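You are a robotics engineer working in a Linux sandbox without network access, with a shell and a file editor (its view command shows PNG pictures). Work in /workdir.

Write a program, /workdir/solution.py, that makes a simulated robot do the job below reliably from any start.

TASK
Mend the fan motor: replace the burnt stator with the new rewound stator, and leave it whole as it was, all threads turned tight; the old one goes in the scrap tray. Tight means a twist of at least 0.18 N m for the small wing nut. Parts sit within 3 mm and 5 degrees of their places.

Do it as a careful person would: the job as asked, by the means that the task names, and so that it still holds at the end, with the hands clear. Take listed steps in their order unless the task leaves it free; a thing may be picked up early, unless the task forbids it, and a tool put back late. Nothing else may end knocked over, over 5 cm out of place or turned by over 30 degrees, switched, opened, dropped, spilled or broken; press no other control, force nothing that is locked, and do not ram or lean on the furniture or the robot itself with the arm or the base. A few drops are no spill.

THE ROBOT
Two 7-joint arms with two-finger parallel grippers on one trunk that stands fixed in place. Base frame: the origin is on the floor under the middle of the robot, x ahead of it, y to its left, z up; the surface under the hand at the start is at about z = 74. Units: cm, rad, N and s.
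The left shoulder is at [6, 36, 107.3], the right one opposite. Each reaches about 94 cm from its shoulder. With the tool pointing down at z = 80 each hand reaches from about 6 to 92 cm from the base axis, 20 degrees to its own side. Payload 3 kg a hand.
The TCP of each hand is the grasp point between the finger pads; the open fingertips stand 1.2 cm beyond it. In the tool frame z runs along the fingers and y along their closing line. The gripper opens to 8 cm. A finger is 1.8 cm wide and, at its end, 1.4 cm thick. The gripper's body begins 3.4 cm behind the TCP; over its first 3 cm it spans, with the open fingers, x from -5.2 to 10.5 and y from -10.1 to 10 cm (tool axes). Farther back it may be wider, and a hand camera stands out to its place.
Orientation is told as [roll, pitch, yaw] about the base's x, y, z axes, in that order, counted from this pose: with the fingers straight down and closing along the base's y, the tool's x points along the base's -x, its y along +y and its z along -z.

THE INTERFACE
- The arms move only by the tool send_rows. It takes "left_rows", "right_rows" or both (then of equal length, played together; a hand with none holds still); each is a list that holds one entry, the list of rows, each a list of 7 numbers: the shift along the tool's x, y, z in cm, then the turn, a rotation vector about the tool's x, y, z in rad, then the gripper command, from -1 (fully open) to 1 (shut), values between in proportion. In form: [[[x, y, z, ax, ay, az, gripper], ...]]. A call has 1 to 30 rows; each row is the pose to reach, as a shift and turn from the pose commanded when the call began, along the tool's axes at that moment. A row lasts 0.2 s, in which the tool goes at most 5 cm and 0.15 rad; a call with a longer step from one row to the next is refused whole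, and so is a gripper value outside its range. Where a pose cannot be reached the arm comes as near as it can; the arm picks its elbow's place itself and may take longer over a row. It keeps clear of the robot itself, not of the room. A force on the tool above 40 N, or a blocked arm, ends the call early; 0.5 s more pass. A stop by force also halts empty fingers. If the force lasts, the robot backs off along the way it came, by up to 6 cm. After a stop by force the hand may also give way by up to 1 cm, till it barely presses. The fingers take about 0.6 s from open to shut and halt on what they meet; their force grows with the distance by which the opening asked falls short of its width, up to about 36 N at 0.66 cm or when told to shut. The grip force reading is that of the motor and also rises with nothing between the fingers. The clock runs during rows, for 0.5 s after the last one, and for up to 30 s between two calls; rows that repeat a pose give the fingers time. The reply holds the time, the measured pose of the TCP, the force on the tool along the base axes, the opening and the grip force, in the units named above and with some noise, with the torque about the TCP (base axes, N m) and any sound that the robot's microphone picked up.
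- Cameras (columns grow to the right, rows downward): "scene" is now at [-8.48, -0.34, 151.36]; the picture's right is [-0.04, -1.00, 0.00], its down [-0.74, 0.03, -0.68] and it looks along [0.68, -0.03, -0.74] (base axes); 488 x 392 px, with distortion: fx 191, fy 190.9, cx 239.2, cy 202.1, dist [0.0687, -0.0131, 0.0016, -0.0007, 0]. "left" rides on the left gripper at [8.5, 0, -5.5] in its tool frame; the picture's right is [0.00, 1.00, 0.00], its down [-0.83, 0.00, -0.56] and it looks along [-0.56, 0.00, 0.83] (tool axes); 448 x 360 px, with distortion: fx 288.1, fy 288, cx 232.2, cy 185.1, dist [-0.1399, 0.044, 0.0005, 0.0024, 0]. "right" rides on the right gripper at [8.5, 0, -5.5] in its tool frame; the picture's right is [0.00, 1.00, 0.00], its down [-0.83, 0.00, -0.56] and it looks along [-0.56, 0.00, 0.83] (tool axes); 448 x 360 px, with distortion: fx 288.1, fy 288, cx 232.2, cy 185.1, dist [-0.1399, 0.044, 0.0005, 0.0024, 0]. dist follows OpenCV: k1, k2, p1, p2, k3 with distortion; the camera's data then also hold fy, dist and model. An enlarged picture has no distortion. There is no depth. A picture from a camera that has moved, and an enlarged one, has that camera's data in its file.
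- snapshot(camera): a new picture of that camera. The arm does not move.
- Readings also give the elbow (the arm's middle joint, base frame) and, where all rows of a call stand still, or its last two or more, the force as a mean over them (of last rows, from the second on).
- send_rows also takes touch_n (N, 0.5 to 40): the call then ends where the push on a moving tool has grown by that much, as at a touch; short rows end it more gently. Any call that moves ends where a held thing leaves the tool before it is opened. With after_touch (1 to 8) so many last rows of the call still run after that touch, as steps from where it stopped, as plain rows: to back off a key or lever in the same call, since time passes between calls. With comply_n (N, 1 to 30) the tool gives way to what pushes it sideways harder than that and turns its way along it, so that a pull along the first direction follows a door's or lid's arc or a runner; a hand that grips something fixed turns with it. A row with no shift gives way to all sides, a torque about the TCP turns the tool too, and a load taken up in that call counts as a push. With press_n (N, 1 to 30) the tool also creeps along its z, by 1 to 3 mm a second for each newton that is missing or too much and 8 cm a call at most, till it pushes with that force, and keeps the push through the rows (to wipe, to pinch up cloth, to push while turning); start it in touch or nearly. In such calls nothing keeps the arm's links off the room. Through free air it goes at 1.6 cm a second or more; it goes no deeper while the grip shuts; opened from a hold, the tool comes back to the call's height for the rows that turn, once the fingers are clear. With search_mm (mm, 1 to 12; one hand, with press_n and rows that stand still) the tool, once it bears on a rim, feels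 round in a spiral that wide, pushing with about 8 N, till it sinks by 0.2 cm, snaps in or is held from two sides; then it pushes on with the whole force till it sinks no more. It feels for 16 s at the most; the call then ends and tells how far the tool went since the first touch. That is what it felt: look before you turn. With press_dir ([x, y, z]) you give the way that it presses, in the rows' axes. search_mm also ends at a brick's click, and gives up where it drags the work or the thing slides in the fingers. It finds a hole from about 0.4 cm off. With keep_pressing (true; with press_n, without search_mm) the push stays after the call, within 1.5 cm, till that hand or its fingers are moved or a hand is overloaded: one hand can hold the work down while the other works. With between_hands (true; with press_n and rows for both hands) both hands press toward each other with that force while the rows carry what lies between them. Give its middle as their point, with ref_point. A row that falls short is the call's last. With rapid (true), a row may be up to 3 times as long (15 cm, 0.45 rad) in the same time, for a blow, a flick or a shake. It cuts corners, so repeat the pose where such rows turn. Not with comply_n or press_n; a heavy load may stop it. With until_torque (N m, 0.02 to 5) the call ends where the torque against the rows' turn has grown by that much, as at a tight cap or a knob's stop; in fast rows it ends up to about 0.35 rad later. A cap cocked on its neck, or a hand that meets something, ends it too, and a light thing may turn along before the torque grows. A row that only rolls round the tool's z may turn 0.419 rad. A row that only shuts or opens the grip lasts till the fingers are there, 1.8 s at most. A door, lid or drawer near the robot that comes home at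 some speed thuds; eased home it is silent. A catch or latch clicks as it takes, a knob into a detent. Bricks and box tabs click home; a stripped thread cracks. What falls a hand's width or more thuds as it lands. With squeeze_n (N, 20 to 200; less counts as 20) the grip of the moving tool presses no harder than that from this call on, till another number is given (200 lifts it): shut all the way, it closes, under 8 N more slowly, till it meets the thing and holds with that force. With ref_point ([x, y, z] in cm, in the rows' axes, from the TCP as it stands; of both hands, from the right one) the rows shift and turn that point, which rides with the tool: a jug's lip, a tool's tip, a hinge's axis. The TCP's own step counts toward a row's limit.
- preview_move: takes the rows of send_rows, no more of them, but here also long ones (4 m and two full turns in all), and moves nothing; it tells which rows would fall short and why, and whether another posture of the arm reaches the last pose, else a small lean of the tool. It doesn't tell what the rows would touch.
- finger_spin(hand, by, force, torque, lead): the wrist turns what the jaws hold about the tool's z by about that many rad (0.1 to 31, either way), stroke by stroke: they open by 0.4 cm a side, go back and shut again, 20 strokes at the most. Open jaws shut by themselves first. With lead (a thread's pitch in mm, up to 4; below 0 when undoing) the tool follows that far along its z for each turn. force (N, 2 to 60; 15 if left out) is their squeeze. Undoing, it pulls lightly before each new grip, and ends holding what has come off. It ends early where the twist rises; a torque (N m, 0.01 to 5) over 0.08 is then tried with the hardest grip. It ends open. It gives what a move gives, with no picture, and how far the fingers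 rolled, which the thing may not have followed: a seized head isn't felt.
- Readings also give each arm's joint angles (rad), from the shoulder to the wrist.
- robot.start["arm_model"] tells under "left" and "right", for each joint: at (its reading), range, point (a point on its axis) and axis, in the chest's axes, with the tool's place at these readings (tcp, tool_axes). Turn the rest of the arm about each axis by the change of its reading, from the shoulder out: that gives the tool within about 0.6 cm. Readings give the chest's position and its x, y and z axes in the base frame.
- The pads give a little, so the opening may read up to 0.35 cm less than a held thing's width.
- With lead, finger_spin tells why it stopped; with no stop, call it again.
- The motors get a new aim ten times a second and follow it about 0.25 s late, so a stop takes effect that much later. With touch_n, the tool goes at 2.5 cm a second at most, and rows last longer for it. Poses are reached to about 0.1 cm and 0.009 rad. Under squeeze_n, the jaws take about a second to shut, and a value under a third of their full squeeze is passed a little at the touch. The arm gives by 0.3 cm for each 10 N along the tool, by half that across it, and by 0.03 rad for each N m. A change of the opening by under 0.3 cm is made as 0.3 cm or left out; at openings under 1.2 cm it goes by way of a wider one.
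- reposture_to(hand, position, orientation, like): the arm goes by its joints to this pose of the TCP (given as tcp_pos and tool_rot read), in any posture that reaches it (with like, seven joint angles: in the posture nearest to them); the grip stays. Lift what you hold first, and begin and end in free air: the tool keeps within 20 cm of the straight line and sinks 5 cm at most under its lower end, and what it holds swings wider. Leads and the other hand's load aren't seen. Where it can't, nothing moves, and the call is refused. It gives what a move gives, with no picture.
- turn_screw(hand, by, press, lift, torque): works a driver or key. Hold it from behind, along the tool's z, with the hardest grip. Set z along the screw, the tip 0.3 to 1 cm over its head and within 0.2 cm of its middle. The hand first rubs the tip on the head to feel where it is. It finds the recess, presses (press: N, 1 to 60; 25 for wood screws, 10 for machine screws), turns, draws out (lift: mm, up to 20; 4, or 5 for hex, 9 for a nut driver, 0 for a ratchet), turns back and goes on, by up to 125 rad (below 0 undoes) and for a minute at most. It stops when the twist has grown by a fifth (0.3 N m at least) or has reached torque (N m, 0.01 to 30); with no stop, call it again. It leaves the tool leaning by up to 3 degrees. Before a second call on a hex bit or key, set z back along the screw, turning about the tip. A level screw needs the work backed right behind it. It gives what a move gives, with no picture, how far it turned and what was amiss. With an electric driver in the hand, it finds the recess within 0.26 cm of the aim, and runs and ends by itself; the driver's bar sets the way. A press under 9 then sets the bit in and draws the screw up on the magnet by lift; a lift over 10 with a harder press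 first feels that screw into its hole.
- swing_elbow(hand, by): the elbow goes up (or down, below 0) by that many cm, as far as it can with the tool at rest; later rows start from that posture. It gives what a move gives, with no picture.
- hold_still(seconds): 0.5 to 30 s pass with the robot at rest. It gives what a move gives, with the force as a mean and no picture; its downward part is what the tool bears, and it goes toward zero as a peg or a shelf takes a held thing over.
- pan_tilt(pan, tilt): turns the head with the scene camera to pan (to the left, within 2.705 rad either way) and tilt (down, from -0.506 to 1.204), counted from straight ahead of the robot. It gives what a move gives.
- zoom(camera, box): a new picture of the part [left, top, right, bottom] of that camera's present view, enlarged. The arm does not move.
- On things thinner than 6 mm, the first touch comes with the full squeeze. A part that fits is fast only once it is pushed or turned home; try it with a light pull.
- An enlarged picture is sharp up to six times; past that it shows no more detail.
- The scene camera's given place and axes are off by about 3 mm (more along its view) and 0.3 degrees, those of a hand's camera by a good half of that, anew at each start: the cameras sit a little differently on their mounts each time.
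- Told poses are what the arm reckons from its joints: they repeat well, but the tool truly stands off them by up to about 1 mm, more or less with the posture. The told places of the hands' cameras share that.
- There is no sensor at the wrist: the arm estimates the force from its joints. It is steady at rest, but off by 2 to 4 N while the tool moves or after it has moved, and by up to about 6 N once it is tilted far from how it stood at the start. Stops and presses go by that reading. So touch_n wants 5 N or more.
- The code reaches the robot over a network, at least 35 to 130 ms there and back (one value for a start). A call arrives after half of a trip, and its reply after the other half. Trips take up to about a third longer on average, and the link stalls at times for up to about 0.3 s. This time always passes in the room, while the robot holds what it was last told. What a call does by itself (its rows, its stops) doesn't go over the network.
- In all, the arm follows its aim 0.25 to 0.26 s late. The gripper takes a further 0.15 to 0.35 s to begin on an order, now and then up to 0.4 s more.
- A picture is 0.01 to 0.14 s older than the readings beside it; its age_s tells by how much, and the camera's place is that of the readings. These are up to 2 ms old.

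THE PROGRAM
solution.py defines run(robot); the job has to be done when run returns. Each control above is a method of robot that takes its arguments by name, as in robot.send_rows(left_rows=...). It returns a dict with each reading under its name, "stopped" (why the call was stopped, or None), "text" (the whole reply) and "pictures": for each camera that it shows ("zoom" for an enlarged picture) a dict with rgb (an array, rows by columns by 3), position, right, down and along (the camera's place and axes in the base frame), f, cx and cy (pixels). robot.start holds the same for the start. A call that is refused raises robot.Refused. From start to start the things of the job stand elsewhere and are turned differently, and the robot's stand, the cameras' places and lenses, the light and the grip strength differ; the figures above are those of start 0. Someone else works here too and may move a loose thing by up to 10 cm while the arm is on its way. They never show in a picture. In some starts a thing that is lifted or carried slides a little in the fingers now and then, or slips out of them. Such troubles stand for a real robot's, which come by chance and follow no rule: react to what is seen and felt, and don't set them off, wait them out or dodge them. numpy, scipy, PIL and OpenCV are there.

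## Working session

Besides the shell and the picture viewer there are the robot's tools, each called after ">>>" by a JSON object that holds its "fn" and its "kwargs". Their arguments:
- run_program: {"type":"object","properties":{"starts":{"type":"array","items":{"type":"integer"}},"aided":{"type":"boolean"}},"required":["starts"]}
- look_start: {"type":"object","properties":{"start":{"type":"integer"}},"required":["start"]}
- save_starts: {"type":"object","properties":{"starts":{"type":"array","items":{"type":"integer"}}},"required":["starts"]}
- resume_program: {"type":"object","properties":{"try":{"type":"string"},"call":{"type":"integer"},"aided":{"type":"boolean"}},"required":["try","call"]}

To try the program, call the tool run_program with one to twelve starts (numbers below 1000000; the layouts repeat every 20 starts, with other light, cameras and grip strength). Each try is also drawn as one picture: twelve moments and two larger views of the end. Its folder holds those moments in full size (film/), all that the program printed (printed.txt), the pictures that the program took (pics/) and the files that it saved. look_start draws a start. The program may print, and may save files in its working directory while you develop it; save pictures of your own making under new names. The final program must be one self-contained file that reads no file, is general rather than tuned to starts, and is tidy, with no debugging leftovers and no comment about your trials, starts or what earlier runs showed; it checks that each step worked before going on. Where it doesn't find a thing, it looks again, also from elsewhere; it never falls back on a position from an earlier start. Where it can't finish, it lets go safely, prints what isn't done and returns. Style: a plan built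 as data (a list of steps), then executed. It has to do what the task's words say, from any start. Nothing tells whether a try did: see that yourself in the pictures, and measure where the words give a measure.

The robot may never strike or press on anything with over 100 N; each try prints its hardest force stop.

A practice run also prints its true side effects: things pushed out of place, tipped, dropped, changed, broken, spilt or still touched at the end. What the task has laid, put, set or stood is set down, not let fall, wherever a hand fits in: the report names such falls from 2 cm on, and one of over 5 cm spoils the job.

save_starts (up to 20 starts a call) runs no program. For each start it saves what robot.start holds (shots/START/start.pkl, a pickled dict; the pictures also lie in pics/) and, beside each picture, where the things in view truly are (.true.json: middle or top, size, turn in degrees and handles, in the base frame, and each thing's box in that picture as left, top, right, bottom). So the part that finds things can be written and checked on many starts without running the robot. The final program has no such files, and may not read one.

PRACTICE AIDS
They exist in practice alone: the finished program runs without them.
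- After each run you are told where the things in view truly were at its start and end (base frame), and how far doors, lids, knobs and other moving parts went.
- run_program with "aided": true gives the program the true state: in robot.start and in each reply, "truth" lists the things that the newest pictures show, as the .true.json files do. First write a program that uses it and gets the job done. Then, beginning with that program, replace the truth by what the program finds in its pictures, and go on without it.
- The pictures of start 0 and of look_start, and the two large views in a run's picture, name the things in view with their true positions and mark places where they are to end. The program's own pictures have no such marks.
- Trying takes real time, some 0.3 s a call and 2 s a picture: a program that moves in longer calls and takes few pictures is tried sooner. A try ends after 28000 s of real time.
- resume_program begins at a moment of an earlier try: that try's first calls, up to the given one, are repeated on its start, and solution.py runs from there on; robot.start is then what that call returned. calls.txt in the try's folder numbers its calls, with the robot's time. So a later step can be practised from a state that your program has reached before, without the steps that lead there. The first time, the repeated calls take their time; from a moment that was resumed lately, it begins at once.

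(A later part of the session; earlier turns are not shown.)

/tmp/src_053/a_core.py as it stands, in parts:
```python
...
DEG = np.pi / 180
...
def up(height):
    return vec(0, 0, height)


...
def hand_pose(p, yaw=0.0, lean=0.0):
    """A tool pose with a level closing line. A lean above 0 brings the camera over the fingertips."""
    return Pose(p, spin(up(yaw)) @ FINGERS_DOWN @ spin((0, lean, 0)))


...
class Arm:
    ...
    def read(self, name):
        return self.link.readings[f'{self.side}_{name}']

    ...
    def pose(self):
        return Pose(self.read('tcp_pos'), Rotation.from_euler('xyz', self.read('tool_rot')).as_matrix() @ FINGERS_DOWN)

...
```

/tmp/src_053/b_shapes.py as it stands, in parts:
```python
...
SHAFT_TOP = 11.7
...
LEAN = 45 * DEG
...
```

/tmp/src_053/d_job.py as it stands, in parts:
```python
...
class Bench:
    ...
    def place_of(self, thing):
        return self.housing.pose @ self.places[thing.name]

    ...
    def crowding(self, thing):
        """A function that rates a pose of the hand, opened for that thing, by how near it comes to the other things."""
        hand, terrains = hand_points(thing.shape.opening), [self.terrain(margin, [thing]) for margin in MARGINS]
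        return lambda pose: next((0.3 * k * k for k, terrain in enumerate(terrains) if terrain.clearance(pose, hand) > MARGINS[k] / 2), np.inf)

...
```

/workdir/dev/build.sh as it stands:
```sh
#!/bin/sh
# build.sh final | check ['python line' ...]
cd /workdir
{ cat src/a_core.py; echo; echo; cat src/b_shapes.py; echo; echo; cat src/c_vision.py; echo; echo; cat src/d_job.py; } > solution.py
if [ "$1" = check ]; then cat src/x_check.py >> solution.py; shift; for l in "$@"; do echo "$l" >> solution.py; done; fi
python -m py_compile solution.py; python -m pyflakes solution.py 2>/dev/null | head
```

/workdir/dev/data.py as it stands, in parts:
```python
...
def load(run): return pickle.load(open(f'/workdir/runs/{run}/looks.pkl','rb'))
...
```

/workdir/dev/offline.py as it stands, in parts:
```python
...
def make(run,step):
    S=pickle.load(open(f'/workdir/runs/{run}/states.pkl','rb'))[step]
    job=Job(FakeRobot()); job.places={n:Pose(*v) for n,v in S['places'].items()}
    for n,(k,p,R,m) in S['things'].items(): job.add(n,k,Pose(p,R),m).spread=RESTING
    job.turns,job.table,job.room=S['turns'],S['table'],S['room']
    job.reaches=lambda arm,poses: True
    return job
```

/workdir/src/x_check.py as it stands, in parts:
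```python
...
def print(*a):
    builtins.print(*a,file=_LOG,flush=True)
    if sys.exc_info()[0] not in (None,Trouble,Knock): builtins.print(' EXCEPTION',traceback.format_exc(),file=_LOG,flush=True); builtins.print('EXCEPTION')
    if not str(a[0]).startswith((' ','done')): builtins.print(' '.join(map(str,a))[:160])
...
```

View /workdir/runs/053_start102/film.png

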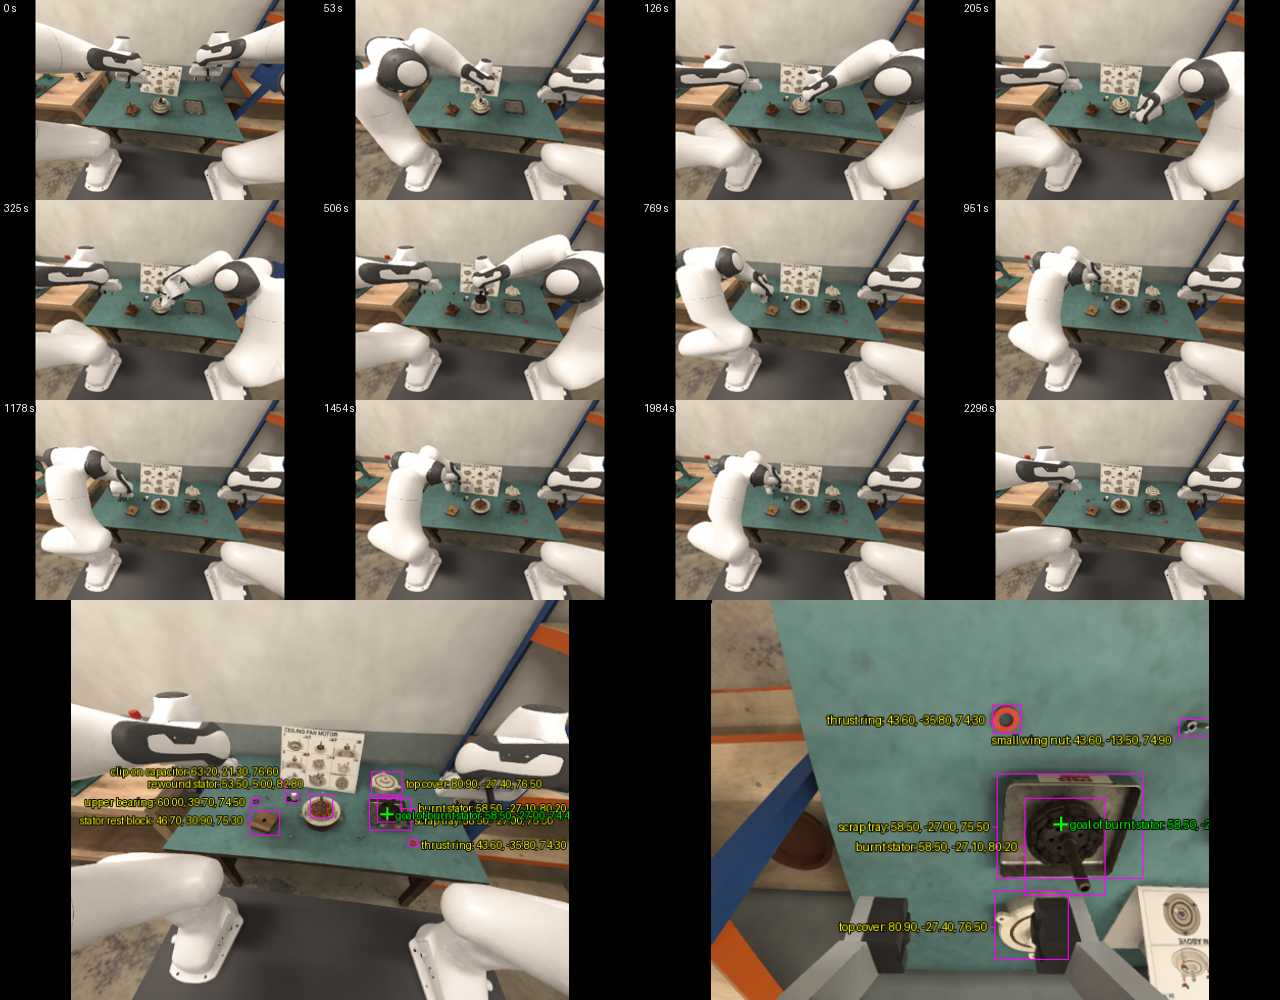

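```bash
cd /workdir; cat dev/offline.py; ls runs | tail -60 | tr '\n' ' '; ls runs/051_start62; sed -n '440,470p' runs/053_start102/calls.txt | tr '\n' ';'
```

```text
"""offline Job from a saved state: job=make(run,step)"""
import pickle,sys,os
exec(compile(''.join(open(f'/workdir/src/{n}.py').read() for n in ('a_core','b_shapes','c_vision','d_job')),'src','exec'))
np.set_printoptions(precision=2,suppress=True,linewidth=200)
class FakeRobot:
    start=pickle.load(open('/workdir/shots/0/start.pkl','rb'))
    class Refused(Exception): pass
def make(run,step):
    S=pickle.load(open(f'/workdir/runs/{run}/states.pkl','rb'))[step]
    job=Job(FakeRobot()); job.places={n:Pose(*v) for n,v in S['places'].items()}
    for n,(k,p,R,m) in S['things'].items(): job.add(n,k,Pose(p,R),m).spread=RESTING
    job.turns,job.table,job.room=S['turns'],S['table'],S['room']
    job.reaches=lambda arm,poses: True
    return job
041_start63 041_start64 041_start65 041_start66 041_start67 042_start88 042_start89 042_start90 042_start91 042_start92 042_start93 042_start94 042_start95 042_start96 042_start97 042_start98 042_start99 043_start88 044_start90 045_start90 046_start90 047_start90 048_start79 048_start83 048_start85 048_start88 048_start90 048_start96 049_start79 049_start83 049_start85 049_start92 049_start96 049_start97 050_start60 050_start61 051_start60 051_start61 051_start62 051_start63 051_start64 051_start65 051_start66 051_start67 052_start60 052_start61 052_start62 052_start66 053_start100 053_start101 053_start102 053_start103 053_start104 053_start105 053_start106 053_start107 053_start108 053_start109 053_start110 053_start111 calls.txt
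film
film.png
log.txt
looks.pkl
pics
printed.txt
solution.py
states.pkl
440 643.0 s send_rows;441 644.2 s send_rows;442 645.1 s send_rows;443 645.2 s zoom;444 648.8 s preview_move;445 651.4 s send_rows;446 654.3 s send_rows;447 655.5 s send_rows;448 656.9 s send_rows;449 658.0 s send_rows;450 658.1 s zoom;451 658.2 s zoom;452 659.0 s preview_move;453 661.6 s send_rows;454 661.7 s zoom;455 662.1 s preview_move;456 663.3 s send_rows;457 665.7 s send_rows;458 666.5 s send_rows;459 667.2 s send_rows;460 668.0 s send_rows;461 668.7 s send_rows;462 671.6 s send_rows;463 673.3 s send_rows;464 674.5 s send_rows;465 675.5 s send_rows;466 675.5 s zoom;467 679.2 s preview_move;468 681.2 s send_rows;469 684.4 s send_rows;470 685.6 s send_rows;
```

```bash
cd /workdir; cat > /tmp/t9.py <<'EOF'
exec(open('/workdir/dev/offline.py').read())
import glob
for run in sorted(glob.glob('/workdir/runs/0[45]*/states.pkl')):
    run=run.split('/')[-2]
    S=pickle.load(open(f'/workdir/runs/{run}/states.pkl','rb'))
    for step,s in S.items():
        t=s['things']
        if 'rewound stator' in t and t['rewound stator'][3] and not t['bearing'][3]:
            job=make(run,step); b=job.things['bearing']; st=job.things['rewound stator']
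            cr=job.crowding(b); seat=job.place_of(b)
            off=st.pose@up(SHAFT_TOP)-seat.p
            row=''
            for yaw in range(-180,180,10):
                c=cr(hand_pose(seat.p+up(1.58),yaw*DEG,LEAN)); row+='#' if c==np.inf else str(int(round((c/.3)**.5)))
            print(run,step,off[:2],f'{st.pose.tilt/DEG:.1f}',row); break
EOF
python /tmp/t9.py; sed -n '380,440p' runs/053_start102/calls.txt | tr '\n' ';'
```

```text
040_start72 17 [ 0.01 -0.01] 0.2 #3######33####3#3###3333#3333####3##
040_start74 17 [ 0.01 -0.  ] 0.2 #33#3####33############3#3333###3333
040_start75 17 [ 0.01 -0.01] 0.1 ###3####3333#3333###3#33###33######3
040_start76 17 [-0.02  0.05] 0.2 ##3#####3333#3333###333##3#3########
040_start77 17 [0.   0.02] 0.2 #3#######3###########333#3333###3333
040_start78 17 [-0.01 -0.03] 0.1 #3######33####3#3###3333#3333###33##
040_start79 17 [-0.03  0.01] 0.2 ###3#####3#####33###333##3333###33##
040_start84 17 [ 0.03 -0.03] 0.1 #3#######3######3###3333#3333###33##
040_start85 17 [0.   0.04] 0.3 #3333###3333##############33####3333
040_start86 17 [-0.03  0.04] 0.1 ###3####33#3#3333###3333#3#33####3##
040_start87 17 [-0.1   0.08] 0.5 ##3#####3333#3333###333##3##########
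380 561.0 s send_rows;381 562.1 s send_rows;382 562.2 s zoom;383 562.5 s zoom;384 562.9 s preview_move;385 567.5 s send_rows;386 567.5 s zoom;387 567.8 s preview_move;388 569.1 s send_rows;389 571.5 s send_rows;390 572.2 s send_rows;391 573.0 s send_rows;392 573.8 s send_rows;393 574.5 s send_rows;394 577.6 s send_rows;395 579.5 s send_rows;396 580.6 s send_rows;397 581.6 s send_rows;398 581.6 s zoom;399 585.2 s preview_move;400 587.8 s send_rows;401 591.0 s send_rows;402 591.9 s send_rows;403 593.3 s send_rows;404 594.4 s send_rows;405 594.5 s zoom;406 594.7 s zoom;407 595.5 s preview_move;408 598.2 s send_rows;409 598.3 s zoom;410 598.7 s preview_move;411 599.9 s send_rows;412 602.3 s send_rows;413 603.1 s send_rows;414 603.8 s send_rows;415 607.0 s send_rows;416 608.6 s send_rows;417 609.8 s send_rows;418 610.8 s send_rows;419 610.8 s zoom;420 614.4 s preview_move;421 618.8 s send_rows;422 619.5 s send_rows;423 622.6 s send_rows;424 623.7 s send_rows;425 625.1 s send_rows;426 626.5 s send_rows;427 626.5 s zoom;428 626.7 s zoom;429 627.5 s preview_move;430 631.8 s send_rows;431 631.9 s zoom;432 632.3 s preview_move;433 633.6 s send_rows;434 635.9 s send_rows;435 636.7 s send_rows;436 637.5 s send_rows;437 638.2 s send_rows;438 639.0 s send_rows;439 641.9 s send_rows;440 643.0 s send_rows;
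```

```bash
cd /workdir; dev/build.sh check 'LIMIT=1800' 'STOP=26' '_attempt=attempt' 'def attempt(job,step,tries=9): return _attempt(job,step,1 if step[0] is Job.push_on else tries)'
```

```text
(no output)
```

>>> {"fn": "run_program", "kwargs": {"starts": [102,106,107], "aided": true}}

```text
start 102: the program ran to its end; ended at 870 s after 630 calls; force stops 0; side effects: none; picture: runs/054_start102/film.png
truly, at the start (base frame, cm): rewound stator middle [46.8, 30.9, 81.7], turned -105.0 degrees; top cover middle [54.5, 5.0, 81.7], turned -90.0 degrees; clip-on capacitor middle [52.6, 3.5, 86.8], turned -120.0 degrees; small wing nut middle [61.5, 5.0, 83.4], turned -90.0 degrees; small wing nut middle [49.5, 11.9, 83.4], turned -90.0 degrees; small wing nut middle [49.5, -1.9, 83.4], turned -90.0 degrees; burnt stator middle [53.5, 5.0, 82.8], turned -90.0 degrees; scrap top [58.5, -27.0, 74.4], turned -90.0 degrees; scrap tray middle [58.5, -27.0, 75.5], turned -90.0 degrees; stator rest block middle [46.8, 30.9, 75.3], turned -105.0 degrees; motor housing middle [53.5, 5.0, 80.0], turned -90.0 degrees
truly, at the end (base frame, cm): rewound stator middle [53.5, 5.0, 82.8], turned -102.0 degrees; top cover middle [54.4, 5.0, 81.7], turned -89.0 degrees; clip-on capacitor middle [63.1, 21.3, 76.6], turned -90.0 degrees; small wing nut middle [61.5, 5.1, 83.4], turned 71.0 degrees; small wing nut middle [49.4, 11.9, 83.4], turned -163.0 degrees; small wing nut middle [43.5, -13.4, 74.9], turned 108.0 degrees; burnt stator middle [58.4, -27.0, 80.2], turned 2.0 degrees; scrap top [58.5, -27.0, 74.4], turned -90.0 degrees; motor housing middle [53.5, 5.0, 80.0], turned -89.0 degrees; motor leaflet middle [82.8, 8.6, 87.3], turned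 -95.0 degrees; stator rest block middle [46.7, 30.9, 75.3], turned -105.0 degrees; scrap tray middle [58.5, -27.0, 75.5], turned -90.0 degrees

start 106: the program ran to its end; ended at 952 s after 642 calls; force stops 0; side effects: none; picture: runs/054_start106/film.png
truly, at the start (base frame, cm): rewound stator middle [45.7, 20.1, 79.8], turned 13.0 degrees; top cover middle [54.4, 0.0, 81.7], turned -90.0 degrees; clip-on capacitor middle [52.6, -1.5, 86.8], turned -120.0 degrees; small wing nut middle [61.5, 0.0, 83.4], turned -90.0 degrees; small wing nut middle [49.5, 6.9, 83.4], turned -90.0 degrees; small wing nut middle [49.5, -6.9, 83.4], turned -90.0 degrees; burnt stator middle [53.5, 0.0, 82.8], turned -90.0 degrees; scrap top [58.5, -32.0, 74.4], turned -90.0 degrees; stator rest block middle [58.5, 30.0, 75.3], turned -90.0 degrees; scrap tray middle [58.5, -32.0, 75.5], turned -90.0 degrees; motor housing middle [53.5, 0.0, 80.0], turned -90.0 degrees; motor leaflet middle [79.9, 1.8, 87.3], turned -86.0 degrees
truly, at the end (base frame, cm): rewound stator middle [53.6, -0.1, 82.8], turned 17.0 degrees; top cover middle [54.6, -0.1, 81.7], turned -89.0 degrees; clip-on capacitor middle [46.4, 35.4, 76.6], turned -89.0 degrees; small wing nut middle [61.6, 0.0, 83.4], turned 66.0 degrees; small wing nut middle [49.6, 6.8, 83.4], turned -164.0 degrees; small wing nut middle [46.4, -19.0, 74.9], turned 108.0 degrees; burnt stator middle [58.6, -32.1, 80.2], turned 11.0 degrees; scrap top [58.5, -32.0, 74.4], turned -90.0 degrees; motor housing middle [53.6, -0.1, 80.0], turned -90.0 degrees; motor leaflet middle [79.9, 1.8, 87.3], turned -86.0 degrees; stator rest block middle [58.5, 30.0, 75.3], turned -90.0 degrees; scrap tray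 middle [58.5, -32.0, 75.5], turned -90.0 degrees

start 107: the program ran to its end; ended at 971 s after 706 calls; force stops 0; side effects: none; picture: runs/054_start107/film.png
truly, at the start (base frame, cm): rewound stator middle [57.3, 24.8, 81.7], turned -98.0 degrees; top cover middle [64.4, 5.0, 81.7], turned -90.0 degrees; clip-on capacitor middle [62.6, 3.5, 86.8], turned -120.0 degrees; small wing nut middle [71.5, 5.0, 83.4], turned -90.0 degrees; small wing nut middle [59.5, 11.9, 83.4], turned -90.0 degrees; small wing nut middle [59.5, -1.9, 83.4], turned -90.0 degrees; burnt stator middle [63.5, 5.0, 82.8], turned -90.0 degrees; scrap top [68.5, -27.0, 74.4], turned -90.0 degrees; stator rest block middle [57.3, 24.8, 75.3], turned -98.0 degrees; motor housing middle [63.5, 5.0, 80.0], turned -90.0 degrees; scrap tray middle [68.5, -27.0, 75.5], turned -90.0 degrees
truly, at the end (base frame, cm): rewound stator middle [63.4, 4.8, 82.8], turned -103.0 degrees; top cover middle [64.3, 4.7, 81.7], turned -90.0 degrees; clip-on capacitor middle [74.3, 21.3, 76.6], turned -93.0 degrees; small wing nut middle [71.3, 4.8, 83.4], turned 72.0 degrees; small wing nut middle [59.3, 11.7, 83.4], turned -170.0 degrees; small wing nut middle [54.7, -13.5, 74.9], turned 109.0 degrees; burnt stator middle [68.7, -27.0, 80.2], turned 138.0 degrees; scrap top [68.5, -27.0, 74.4], turned -90.0 degrees; motor housing middle [63.3, 4.7, 80.0], turned -90.0 degrees; motor leaflet middle [94.7, 10.2, 87.3], turned -95.0 degrees; stator rest block middle [57.3, 24.8, 75.3], turned -98.0 degrees; scrap tray middle [68.5, -27.0, 75.5], turned -90.0 degrees
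take off capacitor: the capacitor slipped in the fingers
unscrew second nut: the second nut slipped in the fingers
unscrew second nut: the second nut slipped in the fingers
```

```bash
cd /workdir; ls runs/053_start106/pics | sed -n '1,6p'; ls runs/053_start106/pics | wc -l; ls runs/053_start106/film; awk '$4=="zoom"{printf "%s:%s ", $1,$2}' runs/053_start106/calls.txt | cut -c1200-4000; cat dev/sheet.py
```

```text
000_left.json
000_left.png
000_right.json
000_right.png
000_scene.json
000_scene.png
518
00_0s.png
01_57s.png
02_107s.png
03_166s.png
04_271s.png
05_419s.png
06_691s.png
07_855s.png
08_1054s.png
09_1297s.png
10_1599s.png
11_1898s.png
 445:656.5 447:659.1 456:668.0 463:676.9 469:681.1 473:689.4 476:690.8 477:691.2 480:697.0 482:700.7 491:709.9 500:722.0 504:730.2 509:740.2 510:740.5 511:740.8 514:744.9 516:746.9 522:753.8 530:770.2 531:770.6 537:781.3 551:798.1 560:812.9 561:813.0 567:827.6 581:843.0 596:862.8 597:863.7 607:886.9 616:898.1 626:919.9 627:920.1 634:937.0 646:950.8 655:969.5 656:969.6 662:983.9 675:1006.5 684:1019.6 685:1019.8 691:1034.0 702:1047.0 716:1065.8 717:1066.7 718:1067.8 728:1091.9 737:1102.8 747:1124.5 748:1124.6 755:1141.2 767:1154.7 776:1173.4 777:1173.6 782:1181.3 801:1214.4 808:1229.2 821:1243.8 830:1257.2 831:1257.4 837:1270.3 849:1291.4 858:1304.8 859:1304.9 865:1320.4 877:1333.9 888:1350.8 889:1351.1 893:1357.7 906:1378.8 914:1392.2 915:1392.4 921:1409.7 923:1411.7 929:1418.5 932:1421.8 934:1423.0 937:1424.8 940:1426.8 944:1431.2 946:1432.4 947:1432.6 956:1455.9 957:1456.0 988:1505.5 990:1507.3 996:1513.6 999:1517.3 1001:1518.5 1007:1522.7 1013:1527.0 1017:1531.5 1019:1532.6 1020:1532.8 1029:1556.4 1030:1556.6 1058:1597.7 1060:1599.5 1069:1608.6 1072:1611.9 1074:1613.1 1080:1617.3 1084:1621.9 1086:1623.0 1087:1623.2 1096:1646.7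 1097:1646.8 1124:1688.7 1125:1688.9 1152:1717.7 1153:1717.8 1183:1756.6 1184:1756.7 1211:1787.0 1212:1787.1 1229:1812.3 1230:1812.5 1247:1835.1 1248:1835.3 1266:1862.1 1267:1862.4 1270:1867.1 1272:1869.8 1278:1876.0 1285:1885.3 1289:1892.7 
"""contact sheet of a try's own pictures between two robot times: sheet.py run t0 t1 [every]"""
import sys,json,cv2,numpy as np,os,glob
run='/workdir/runs/'+sys.argv[1]; t0,t1=map(float,sys.argv[2:4]); ev=int(sys.argv[4]) if len(sys.argv)>4 else 1
ims=[]; F=sorted(glob.glob(run+'/pics/*_zoom.png'),key=lambda f:int(os.path.basename(f).split('_')[0]))
Z=[l.split() for l in open(run+'/calls.txt') if 'zoom' in l]; print(len(F),len(Z))
for (n,t,*_),f in zip(Z,F):
    if t0<=float(t)<=t1:
        j=json.load(open(f[:-3]+'json')); im=cv2.resize(cv2.imread(f),(256,206)); p=np.round(j['position']).astype(int)
        cv2.putText(im,f'{n} {t}s {p[0]},{p[1]},{p[2]}',(3,14),0,0.45,(0,255,255),1); ims.append(im)
ims=ims[::ev][:30]; print(len(ims))
while len(ims)%6: ims.append(0*ims[0])
cv2.imwrite('/tmp/lk.png',np.vstack([np.hstack(ims[k:k+6]) for k in range(0,len(ims),6)]))
```

```bash
cd /workdir; python dev/sheet.py 053_start106 735 1040
```

```text
256 256
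29
```

View /tmp/lk.png

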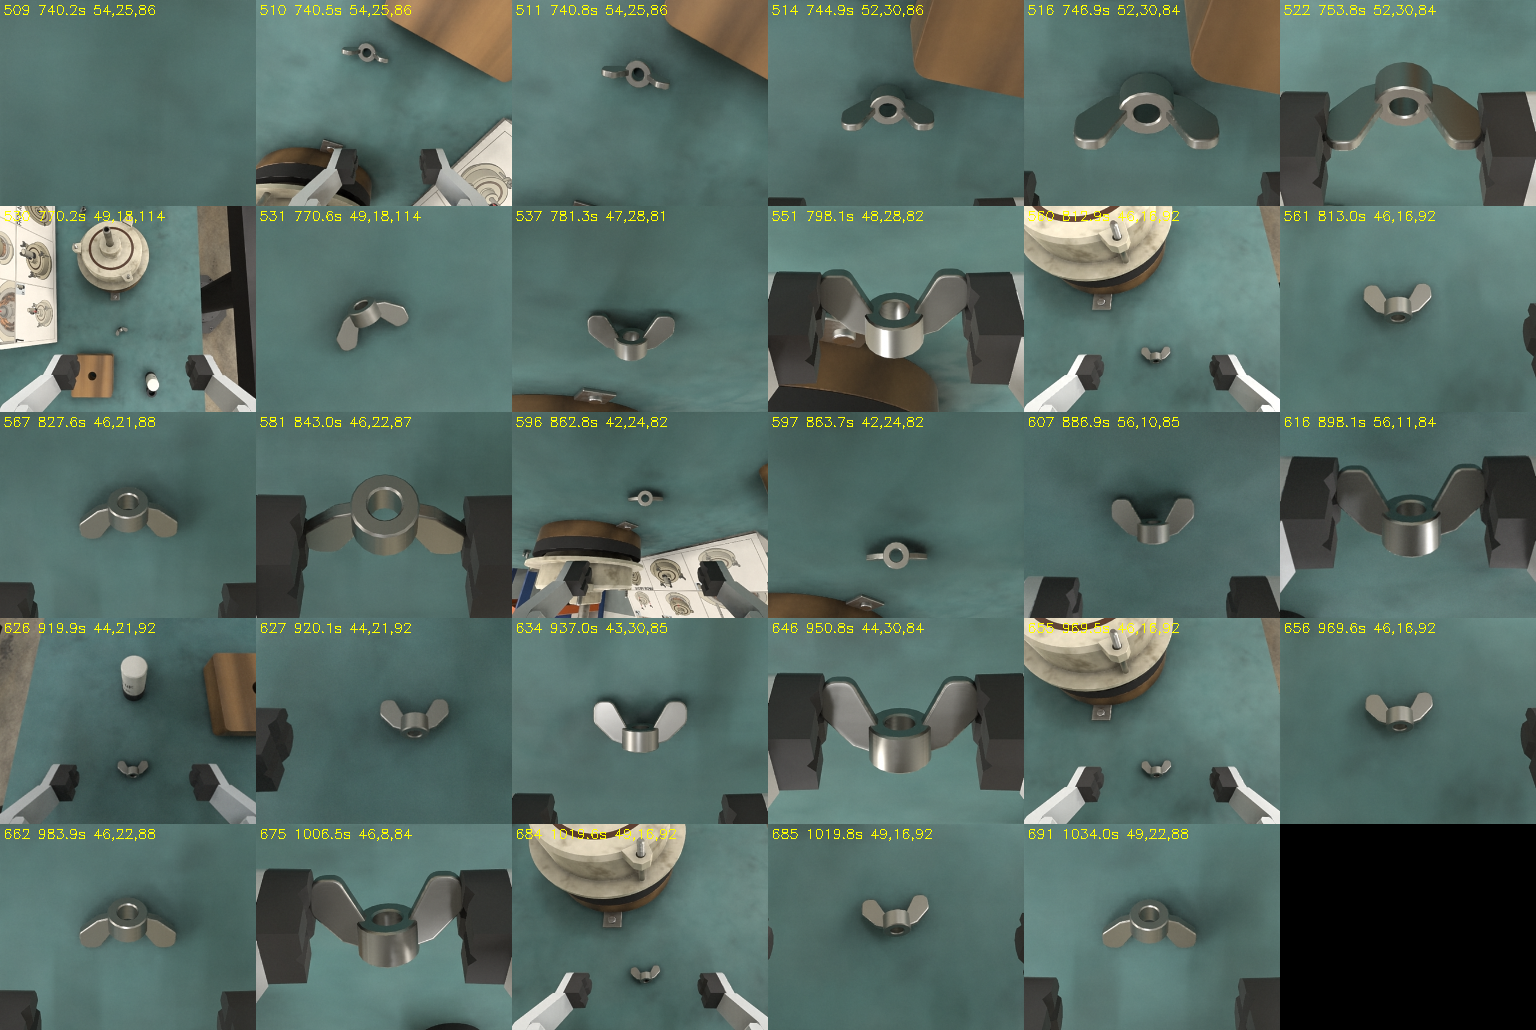

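```bash
cd /workdir; for f in runs/0[3-5]*/log.txt; do grep -E "ODD .*nut|upright .*nut|FOUND .*nut" $f | awk -v f=$f '/ODD/{o=$0; n=0} /upright/{u=$0} /FOUND/{if(o!=""){print substr(f,6,12), o, "|", u, "|", $0; o=""}}' ; done | sed -e 's/  */ /g' -e 's/\(first\|second\|third\) nut//g' -e 's/rel=.*tilt/-> tilt/' -e 's/p=\[[^]]*\]//' -e 's/mounted.*//' -e 's/open.*s |//' | cut -c1-170; cat dev/drop_small.py
```

```text
038_start55/ ODD  tilt 0 lean -10 askew 10 line [1. 0. 0.] w=3.3 | upright  left  yaw -0 lean -5  FOUND  -> tilt 0 
038_start55/ ODD  tilt 0 lean -0 askew 0 line [0. 1. 0.] w=1.3 | upright  right  yaw -0 lean 0  FOUND  -> tilt 0 
038_start55/ ODD  tilt 0 lean 0 askew nan line [0. 1. 0.] w=1.25 | upright  right  yaw -0 lean 0  FOUND  -> tilt 0 
038_start55/ ODD  tilt 0 lean 0 askew 0 line [0. 1. 0.] w=1.25 | upright  right  yaw -0 lean 0  FOUND  -> tilt 0 
038_start55/ ODD  tilt 0 lean 0 askew 0 line [0. 1. 0.] w=1.25 | upright  right  yaw -0 lean 0  FOUND  -> tilt 0 
038_start55/ ODD  tilt 0 lean -0 askew 0 line [0. 1. 0.] w=1.25 | upright  right  yaw -0 lean 0  FOUND  -> tilt 0 
038_start55/ ODD  tilt 0 lean 0 askew 0 line [0. 1. 0.] w=1.25 | upright  right  yaw -0 lean 0  FOUND  -> tilt 0 
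038_start55/ ODD  tilt 0 lean 0 askew 0 line [0.01 1. 0. ] w=1.3 | upright  right  yaw -0 lean 0  FOUND  -> tilt 0 
038_start55/ ODD  tilt 0 lean 0 askew 0 line [0. 1. 0.] w=1.25 | upright  right  yaw -0 lean 0  FOUND  -> tilt 0 
038_start55/ ODD  tilt 0 lean 0 askew 0 line [0. 1. 0.] w=1.25 | upright  right  yaw -0 lean 0  FOUND  -> tilt 0 
038_start55/ ODD  tilt 0 lean -0 askew 0 line [0. 1. 0.01] w=1.3 | upright  right  yaw -0 lean 0  FOUND  -> tilt 122 
038_start81/ ODD  tilt 0 lean -30 askew 30 line [1. 0. 0.] w=3.32 | upright  right  yaw -0 lean -25  FOUND  -> tilt 0 
039_start60/ ODD  tilt 91 lean -10 askew 81 line [1. 0. 0.] w=3.3 | upright  right  yaw -90 lean 50  FOUND  -> tilt 0 
039_start60/ ODD  tilt 0 lean -30 askew 30 line [0.97 0.26 0. ] w=3.24 | upright  right  yaw 45 lean -25  FOUND  -> tilt 0 
039_start62/ ODD  tilt 0 lean -20 askew 20 line [0. 1. 0.] w=1.25 | upright  left  yaw -0 lean -15  FOUND  -> tilt 0 
039_start62/ ODD  tilt 0 lean 0 askew 0 line [0. 1. 0.] w=1.25 | upright  right  yaw -0 lean 0  FOUND  -> tilt 0 
039_start64/ ODD  tilt 0 lean -20 askew 20 line [0.71 0.71 0. ] w=1.19 | upright  left  yaw -45 lean -15  FOUND  -> tilt 0 
039_start64/ ODD  tilt 119 lean 40 askew 83 line [0.87 0.24 0.44] w=1.16 | upright  right  yaw -0 lean -30  FOUND  -> tilt 119 
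039_start64/ ODD  tilt 117 lean -10 askew 107 line [1. 0.01 0. ] w=3.27 | upright  right  yaw -90 lean 35  FOUND  -> tilt 116 
039_start64/ ODD  tilt 117 lean -30 askew 87 line [1. 0.01 0. ] w=3.27 | upright  right  yaw -90 lean 40  FOUND  -> tilt 119 
039_start64/ ODD  tilt 119 lean -30 askew 89 line [1. 0.01 0. ] w=3.27 | upright  left  yaw 90 lean 50  FOUND  -> tilt 0 
039_start65/ ODD  tilt 0 lean -30 askew 30 line [1. 0. 0.] w=3.3 | upright  right  yaw 45 lean -25  FOUND  -> tilt 0 
039_start65/ ODD  tilt 78 lean 10 askew 87 line [0.94 0.34 0.01] w=1.2 | upright  left  yaw 90 lean 50  FOUND  -> tilt 0 
039_start66/ ODD  tilt 0 lean -0 askew 0 line [0.5 0.87 0. ] w=0.24 | upright  left  yaw -90 lean 20  FOUND  -> tilt 0 
039_start66/ ODD  tilt 0 lean -10 askew 10 line [0.25 0.97 0. ] w=0.26 | upright  right  yaw 90 lean -5  FOUND  -> tilt 0 
039_start66/ ODD  tilt 0 lean 0 askew 0 line [0. 1. 0.] w=1.28 | upright  right  yaw 90 lean 0  FOUND  -> tilt 0 
039_start66/ ODD  tilt 0 lean -0 askew 0 line [0. 1. 0.] w=1.28 | upright  right  yaw 90 lean 0  FOUND  -> tilt 0 
039_start66/ ODD  tilt 0 lean 0 askew 0 line [0. 1. 0.] w=1.28 | upright  right  yaw 90 lean 0  FOUND  -> tilt 0 
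039_start66/ ODD  tilt 0 lean 0 askew 0 line [0. 1. 0.] w=1.28 | upright  right  yaw 90 lean 0  FOUND  -> tilt 0 
039_start66/ ODD  tilt 0 lean 0 askew 0 line [0. 1. 0.] w=1.28 | upright  right  yaw 90 lean 0  FOUND  -> tilt 0 
039_start66/ ODD  tilt 0 lean 0 askew 0 line [0. 1. 0.] w=1.28 | upright  right  yaw 90 lean 0  FOUND  -> tilt 0 
039_start66/ ODD  tilt 0 lean -30 askew 30 line [0.97 0.26 0. ] w=3.2 | upright  right  yaw -0 lean -25  FOUND  -> tilt 0 
039_start67/ ODD  tilt 178 lean -30 askew 148 line [0. 1. 0.] w=1.28 | upright  right  yaw -90 lean 55  FOUND  -> tilt 119 
039_start67/ ODD  tilt 118 lean -10 askew 108 line [1. 0. 0.] w=3.26 | upright  right  yaw -90 lean 50  FOUND  -> tilt 119 
039_start67/ ODD  tilt 119 lean 20 askew 99 line [1. 0. 0.] w=3.26 | upright  right  yaw 45 lean -30  FOUND  -> tilt 124 
039_start67/ ODD  tilt 122 lean -30 askew 92 line [1. 0.01 0.01] w=3.26 | upright  left  yaw 90 lean 50  FOUND  -> tilt 0 
039_start67/ ODD  tilt 0 lean -0 askew 0 line [0. 1. 0.] w=1.28 | upright  right  yaw -0 lean 0  FOUND  -> tilt 0 
039_start67/ ODD  tilt 0 lean 30 askew 30 line [0.97 0.26 0. ] w=3.2 | upright  right  yaw 45 lean 25  FOUND  -> tilt 0 
039_start67/ ODD  tilt 118 lean -30 askew 88 line [1. 0.01 0.01] w=3.26 | upright  left  yaw 90 lean 50  FOUND  -> tilt 0 
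def drop(job,name,lo=5,hi=12.5,height=11.5):
    thing=job.things[name]
    if LAST['dropped']:
        arm,hold,_=job.approach(thing,job.seats); job.pick_up(arm,thing,hold); return job.lay_aside(arm)
    arm,hold,_=job.approach(thing,job.seats); job.pick_up(arm,thing,hold)
    for _ in range(30):
        az,r,way=RNG.uniform(0,6.283),RNG.uniform(lo,hi),RNG.choice([-1,1])
        pose=Pose(job.housing.pose.p+(r-way*2)*toward(az)+up(height),thing.pose.R)@arm.hold
        pts=np.vstack([hand_points(8),arm.hold.inv()@thing.underside()]); T=job.terrain(1.0)
        lift=max(0,*(T.overlap(pose.moved(way*k*toward(az))@pts)+0.8 for k in (0,2,4,6)))
        pose=pose.moved(up(lift))
        if lift<6 and job.effort(arm,pose)<np.inf and job.reaches(arm,[pose,pose.moved(way*6*toward(az))]): break
    job.travel(arm,pose); LAST['dropped']=True
    rows=arm.rows([pose.moved(way*k*toward(az)) for k in (1.5,3,4.5,6,6,6)])
    for row in rows[f'{arm.side}_rows'][0]: row[6]=1-min(arm.load_width+1.2,8)/4
    job.link.call('send_rows',**rows); print(f' INJECTED {name} az {az/DEG:.0f} r {r:.1f} way {way} z {height+lift:.1f}')
    arm.send([arm.pose]*5)
    raise Trouble('not dropped')
```

```bash
cd /workdir; python dev/sheet.py 053_start106 1040 1430
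```

```text
256 256
30
```

View /tmp/lk.png

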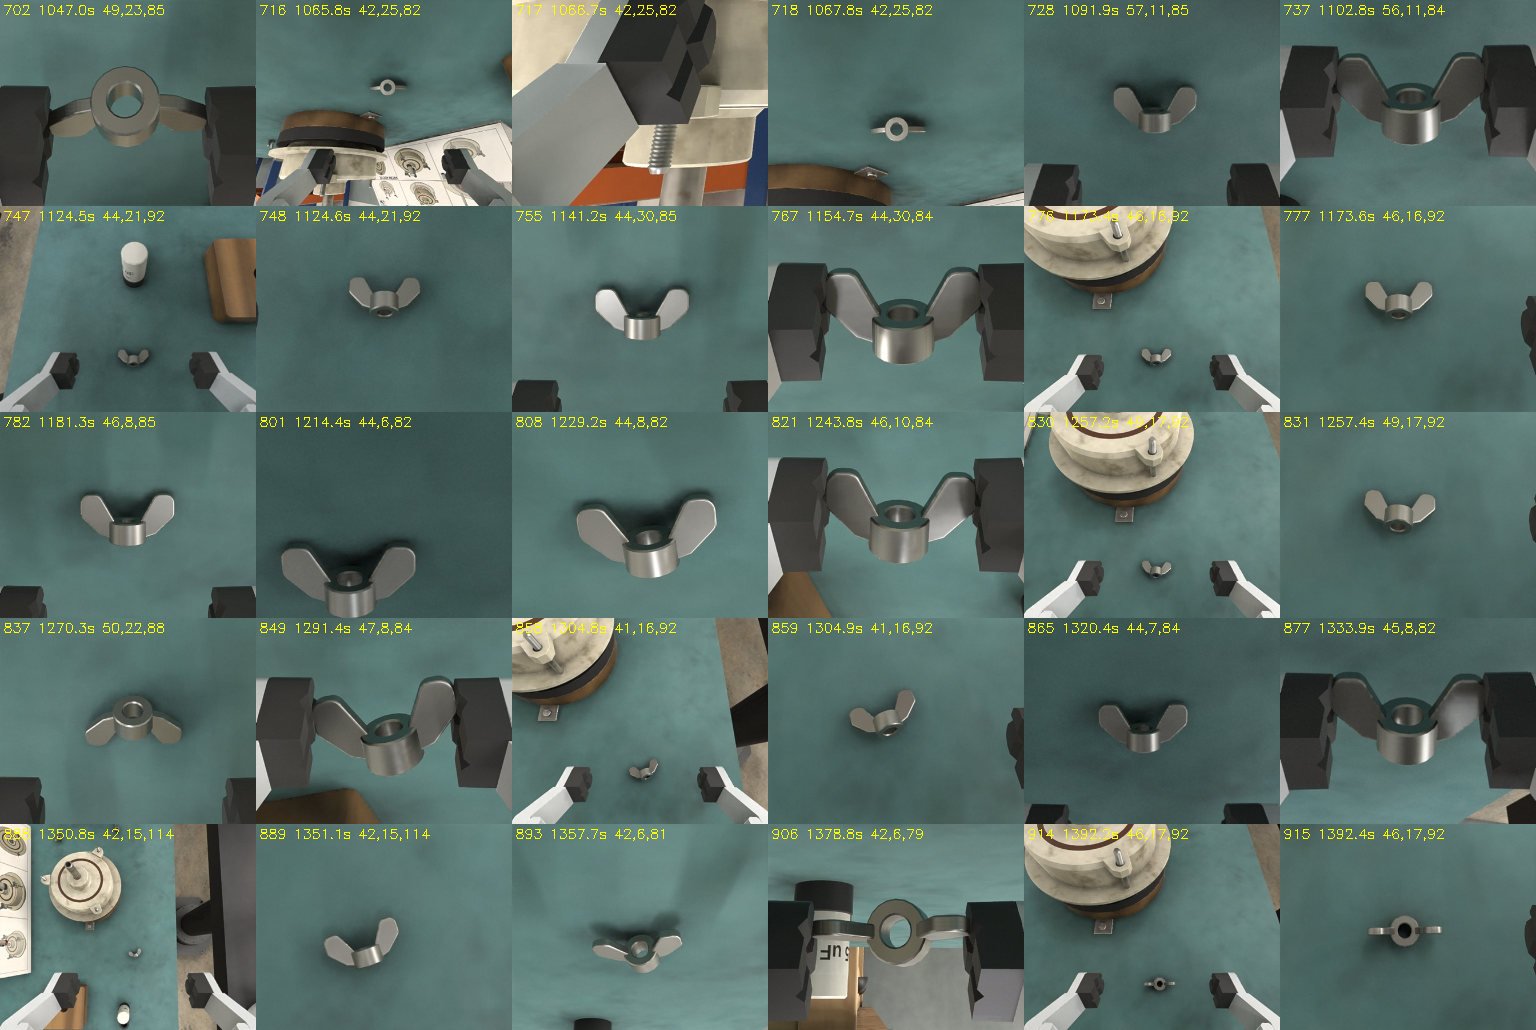

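```bash
cd /workdir; awk '/def odd_grips/,/after a mishap/' runs/039_start67/solution.py | head -90; grep -B3 -A22 "ODD.*nut tilt 118 lean -30" runs/039_start67/log.txt | grep -v PREVIEW | cut -c1-200
```

```text
    def odd_grips(self, thing):
        """Holds with a level closing line, down to what the thing lies on. Those cost least in which it can best be stood up."""
        points, (wings, _, axis) = thing.pose @ OUTLINES[thing.kind].points, thing.pose.R.T
        waist, floor = thing.pose @ vec(*(thing.shape.waist or thing.shape.grip)), points[:, 2].min()
        across = np.cross(up(1), axis) if abs(axis[2]) < 0.9 else wings
        for turn, lean, aside in product(np.arange(0, 360, 15) * DEG, np.arange(-30, 50, 10) * DEG, np.arange(-2, 2.1, 0.4)):
            yaw = np.arctan2(across[1], across[0]) + turn
            pose = hand_pose(waist + aside * toward(yaw), yaw, lean)
            pose = pose.moved(up(max(floor + tip_depth(pose) + 0.05 - waist[2], 0)))
            (x, y, z), (off, _, ahead) = (pose.inv() @ points).T, pose.inv() @ waist
            y, between_pads = y[(abs(x) < 1.1) & (z < TIP)], (abs(x) < 0.7) & (z < TIP - 0.2)
            if between_pads.mean() > 0.08 and np.ptp(y) < 6.8:
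                pose = pose.moved(pose.R[:, 1] * (y.min() + y.max()) / 2)
                top = pose.R.T @ axis
                lean_back = np.clip(np.arctan2(top[0], -top[2]), -30 * DEG, 50 * DEG)
                tilt_left = np.arccos(np.clip(top @ (np.sin(lean_back), 0, -np.cos(lean_back)), -1, np.cos(15 * DEG)))
                cost = 10 * tilt_left + 2 * abs(lean) + 6 * abs(top[1]) + abs(np.sin(2 * turn)) + 3 * abs(off) + 3 * max(ahead - 0.7, 0)
                for arm in self.arms:
                    yield cost + self.effort(arm, pose), arm, pose, np.ptp(y) + 1.2

    def set_right(self, thing):
        """Takes the thing any way that there is room for, and stands it on a free spot."""
        arm, pose, _ = self.first_with_room(thing, self.odd_grips(thing))
        if not self.look_down_on(arm, thing, thing.pose.inv() @ pose):
            return
        arm, pose, opening = self.first_with_room(thing, self.odd_grips(thing))
        self.travel(arm, pose.moved(up(self.hover(thing))), opening)
        arm.go(pose.moved(up(2.2)), 0.5, touch_n=12)
        arm.settle(pose.moved(up(2.0)), 0.07)
        if pose.p[2] - tip_depth(pose) < self.table + 0.3:
            self.touch_down(arm, pose)
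            arm.ease()
        else:
            arm.go(pose, 0.3, touch_n=8)
        self.shut_on(arm, thing, arm.pose, any_width=True)
        self.lift(arm)
        self.see_load(arm)
        self.tip_up(arm)

    def tip_up(self, arm):
        """Sets the load down as nearly upright as the hand can lean, on a free spot from which it can go to its seat."""
        thing, options = arm.load, []
        onward = [(hand, hold) for hand, hold in self.grips(thing)[::1 if thing.shape.grip_yaws else 3]
                  if any(self.effort(hand, seat @ hold) < np.inf for _, seat in self.seats(thing))]
        for (cost, point), yaw in product(self.free_points(thing)[:90:3], np.arange(-135, 136, 45) * DEG):
            poses = [hand_pose(point, yaw, lean * DEG) for lean in range(-40, 61, 5)]
            lying = [pose @ arm.hold.inv() for pose in poses]
            standing = upright(point, min(lying, key=lambda pose: pose.tilt).yaw)
            cost += min([9, *(self.effort(hand, standing @ hold) for hand, hold in onward)])
            for pose, turned in zip(poses, lying):
                pose = pose.moved(up(max(point[2] - (turned @ OUTLINES[thing.kind].points)[:, 2].min(), tip_depth(pose))))
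                options.append((cost + 12 * max(turned.tilt, 8 * DEG) + abs(pose.R[2, 0]) + self.effort(arm, pose), arm, pose, arm.width + 1.5))
        _, goal, opening = self.first_with_room(thing, options)
        self.travel(arm, goal.moved(up(2)))
        self.touch_down(arm, goal)
        thing.pose, arm.load = arm.pose @ arm.hold.inv(), None
        arm.set_fingers(min(opening, 8))
        arm.shift(up(6))
        arm.set_fingers(8)
        self.find(thing, self.eyes[arm])

    # ---- after a mishap
   #157 932.5 l measure nut ok 0.71 p=[52.26 10.38 74.97] yaw 112 tilt 118.4 d=[ 0.02 -0.02 -0.03] 0.5s w=4.57 ERR [ 0.02 -0.   -0.03] yaw 1.2 truetilt 118
   upright second nut left p=[51.27 10.   75.56] yaw 21 lean -30 open 4.6 0.2s
      943.9 l [('touch_n', 6)] p=[51.21 10.03 75.5 ] yaw=21.3 F=[-2.1  1.2  0.7] w=4.57 stopped in row 13 (left hand): the force on the tool changed by as much as was asked; the 
  ODD second nut tilt 118 lean -30 askew 88 line [1.   0.01 0.01] w=3.26
   #158 947.2 l measure nut ok 0.69 p=[52.28 10.43 77.99] yaw 111 tilt 118.0 d=[0.   0.04 0.02] 0.5s w=3.26 ERR [ 0.03  0.06 -0.01] yaw -0.1 truetilt 118
   upright second nut left p=[71.6  34.2  75.63] yaw 90 lean 50 open 4.8 0.0s
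      958.7 l [('touch_n', 6)] p=[71.6  34.21 75.58] yaw=90.1 F=[-0.4  0.8  0.2] w=3.26 stopped in row 13 (left hand): the force on the tool changed by as much as was asked; the 
   #160 963.4 l spot nut ok 0.62 p=[71.58 34.   74.08] yaw 179 tilt 2.2 d=[-0.02  0.2   0.03] 2.5s w=7.97 ERR [-0.02 -0.    0.08] yaw -0.0 truetilt 0
  FOUND second nut rel=[ 8.11 29.    0.03] r=30.1 tilt 0 mounted False
   choose second nut left yaw -91 -> [-4.13  6.85 82.55] yaw -29 0.0s
   #161 978.0 l measure nut ok 0.66 p=[71.61 33.99 74.07] yaw -1 tilt 0.7 d=[ 0.04 -0.   -0.01] 0.3s w=4.57 ERR [ 0.01 -0.01  0.07] yaw 0.5 truetilt 0
   #162 979.9 l measure nut ok 0.64 p=[71.64 33.97 74.06] yaw -1 tilt 0.8 d=[ 0.03 -0.03 -0.01] 0.1s w=4.57 ERR [ 0.04 -0.03  0.06] yaw -0.0 truetilt 0
   #163 987.9 l measure nut ok 0.61 p=[71.63 33.84 76.98] yaw -2 tilt 0.4 d=[ 0.01 -0.07 -0.03] 0.3s w=3.3 ERR [ 0.03 -0.06  0.06] yaw -0.5 truetilt 0
   choose second nut left yaw -91 -> [-8.66 37.61 74.05] yaw -91 0.1s
   #164 991.1 l measure nut ok 0.64 p=[54.77 42.66 75.54] yaw -1 tilt 0.3 d=[-0.01 -0.   -0.  ] 0.3s w=3.3 ERR [-0.03 -0.04  0.04] yaw 0.1 truetilt 0
      994.4 l [('touch_n', 6)] p=[54.81 42.64 76.05] yaw=-91.6 F=[-1.6 -0.3  1.3] w=3.3 stopped in row 7 (left hand): the force on the tool changed by as much as was asked; the c
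   #165 996.7 l measure nut ok 0.65 p=[54.84 42.58 74.04] yaw -1 tilt 0.4 d=[0.02 0.03 0.02] 0.2s w=4.59 ERR [ 0.04 -0.02  0.04] yaw -0.3 truetilt 0
done: 14 drop second nut t=996.7 calls=675
```

```bash
cd /workdir; python dev/sheet.py 053_start107 800 1010
```

```text
232 232
29
```

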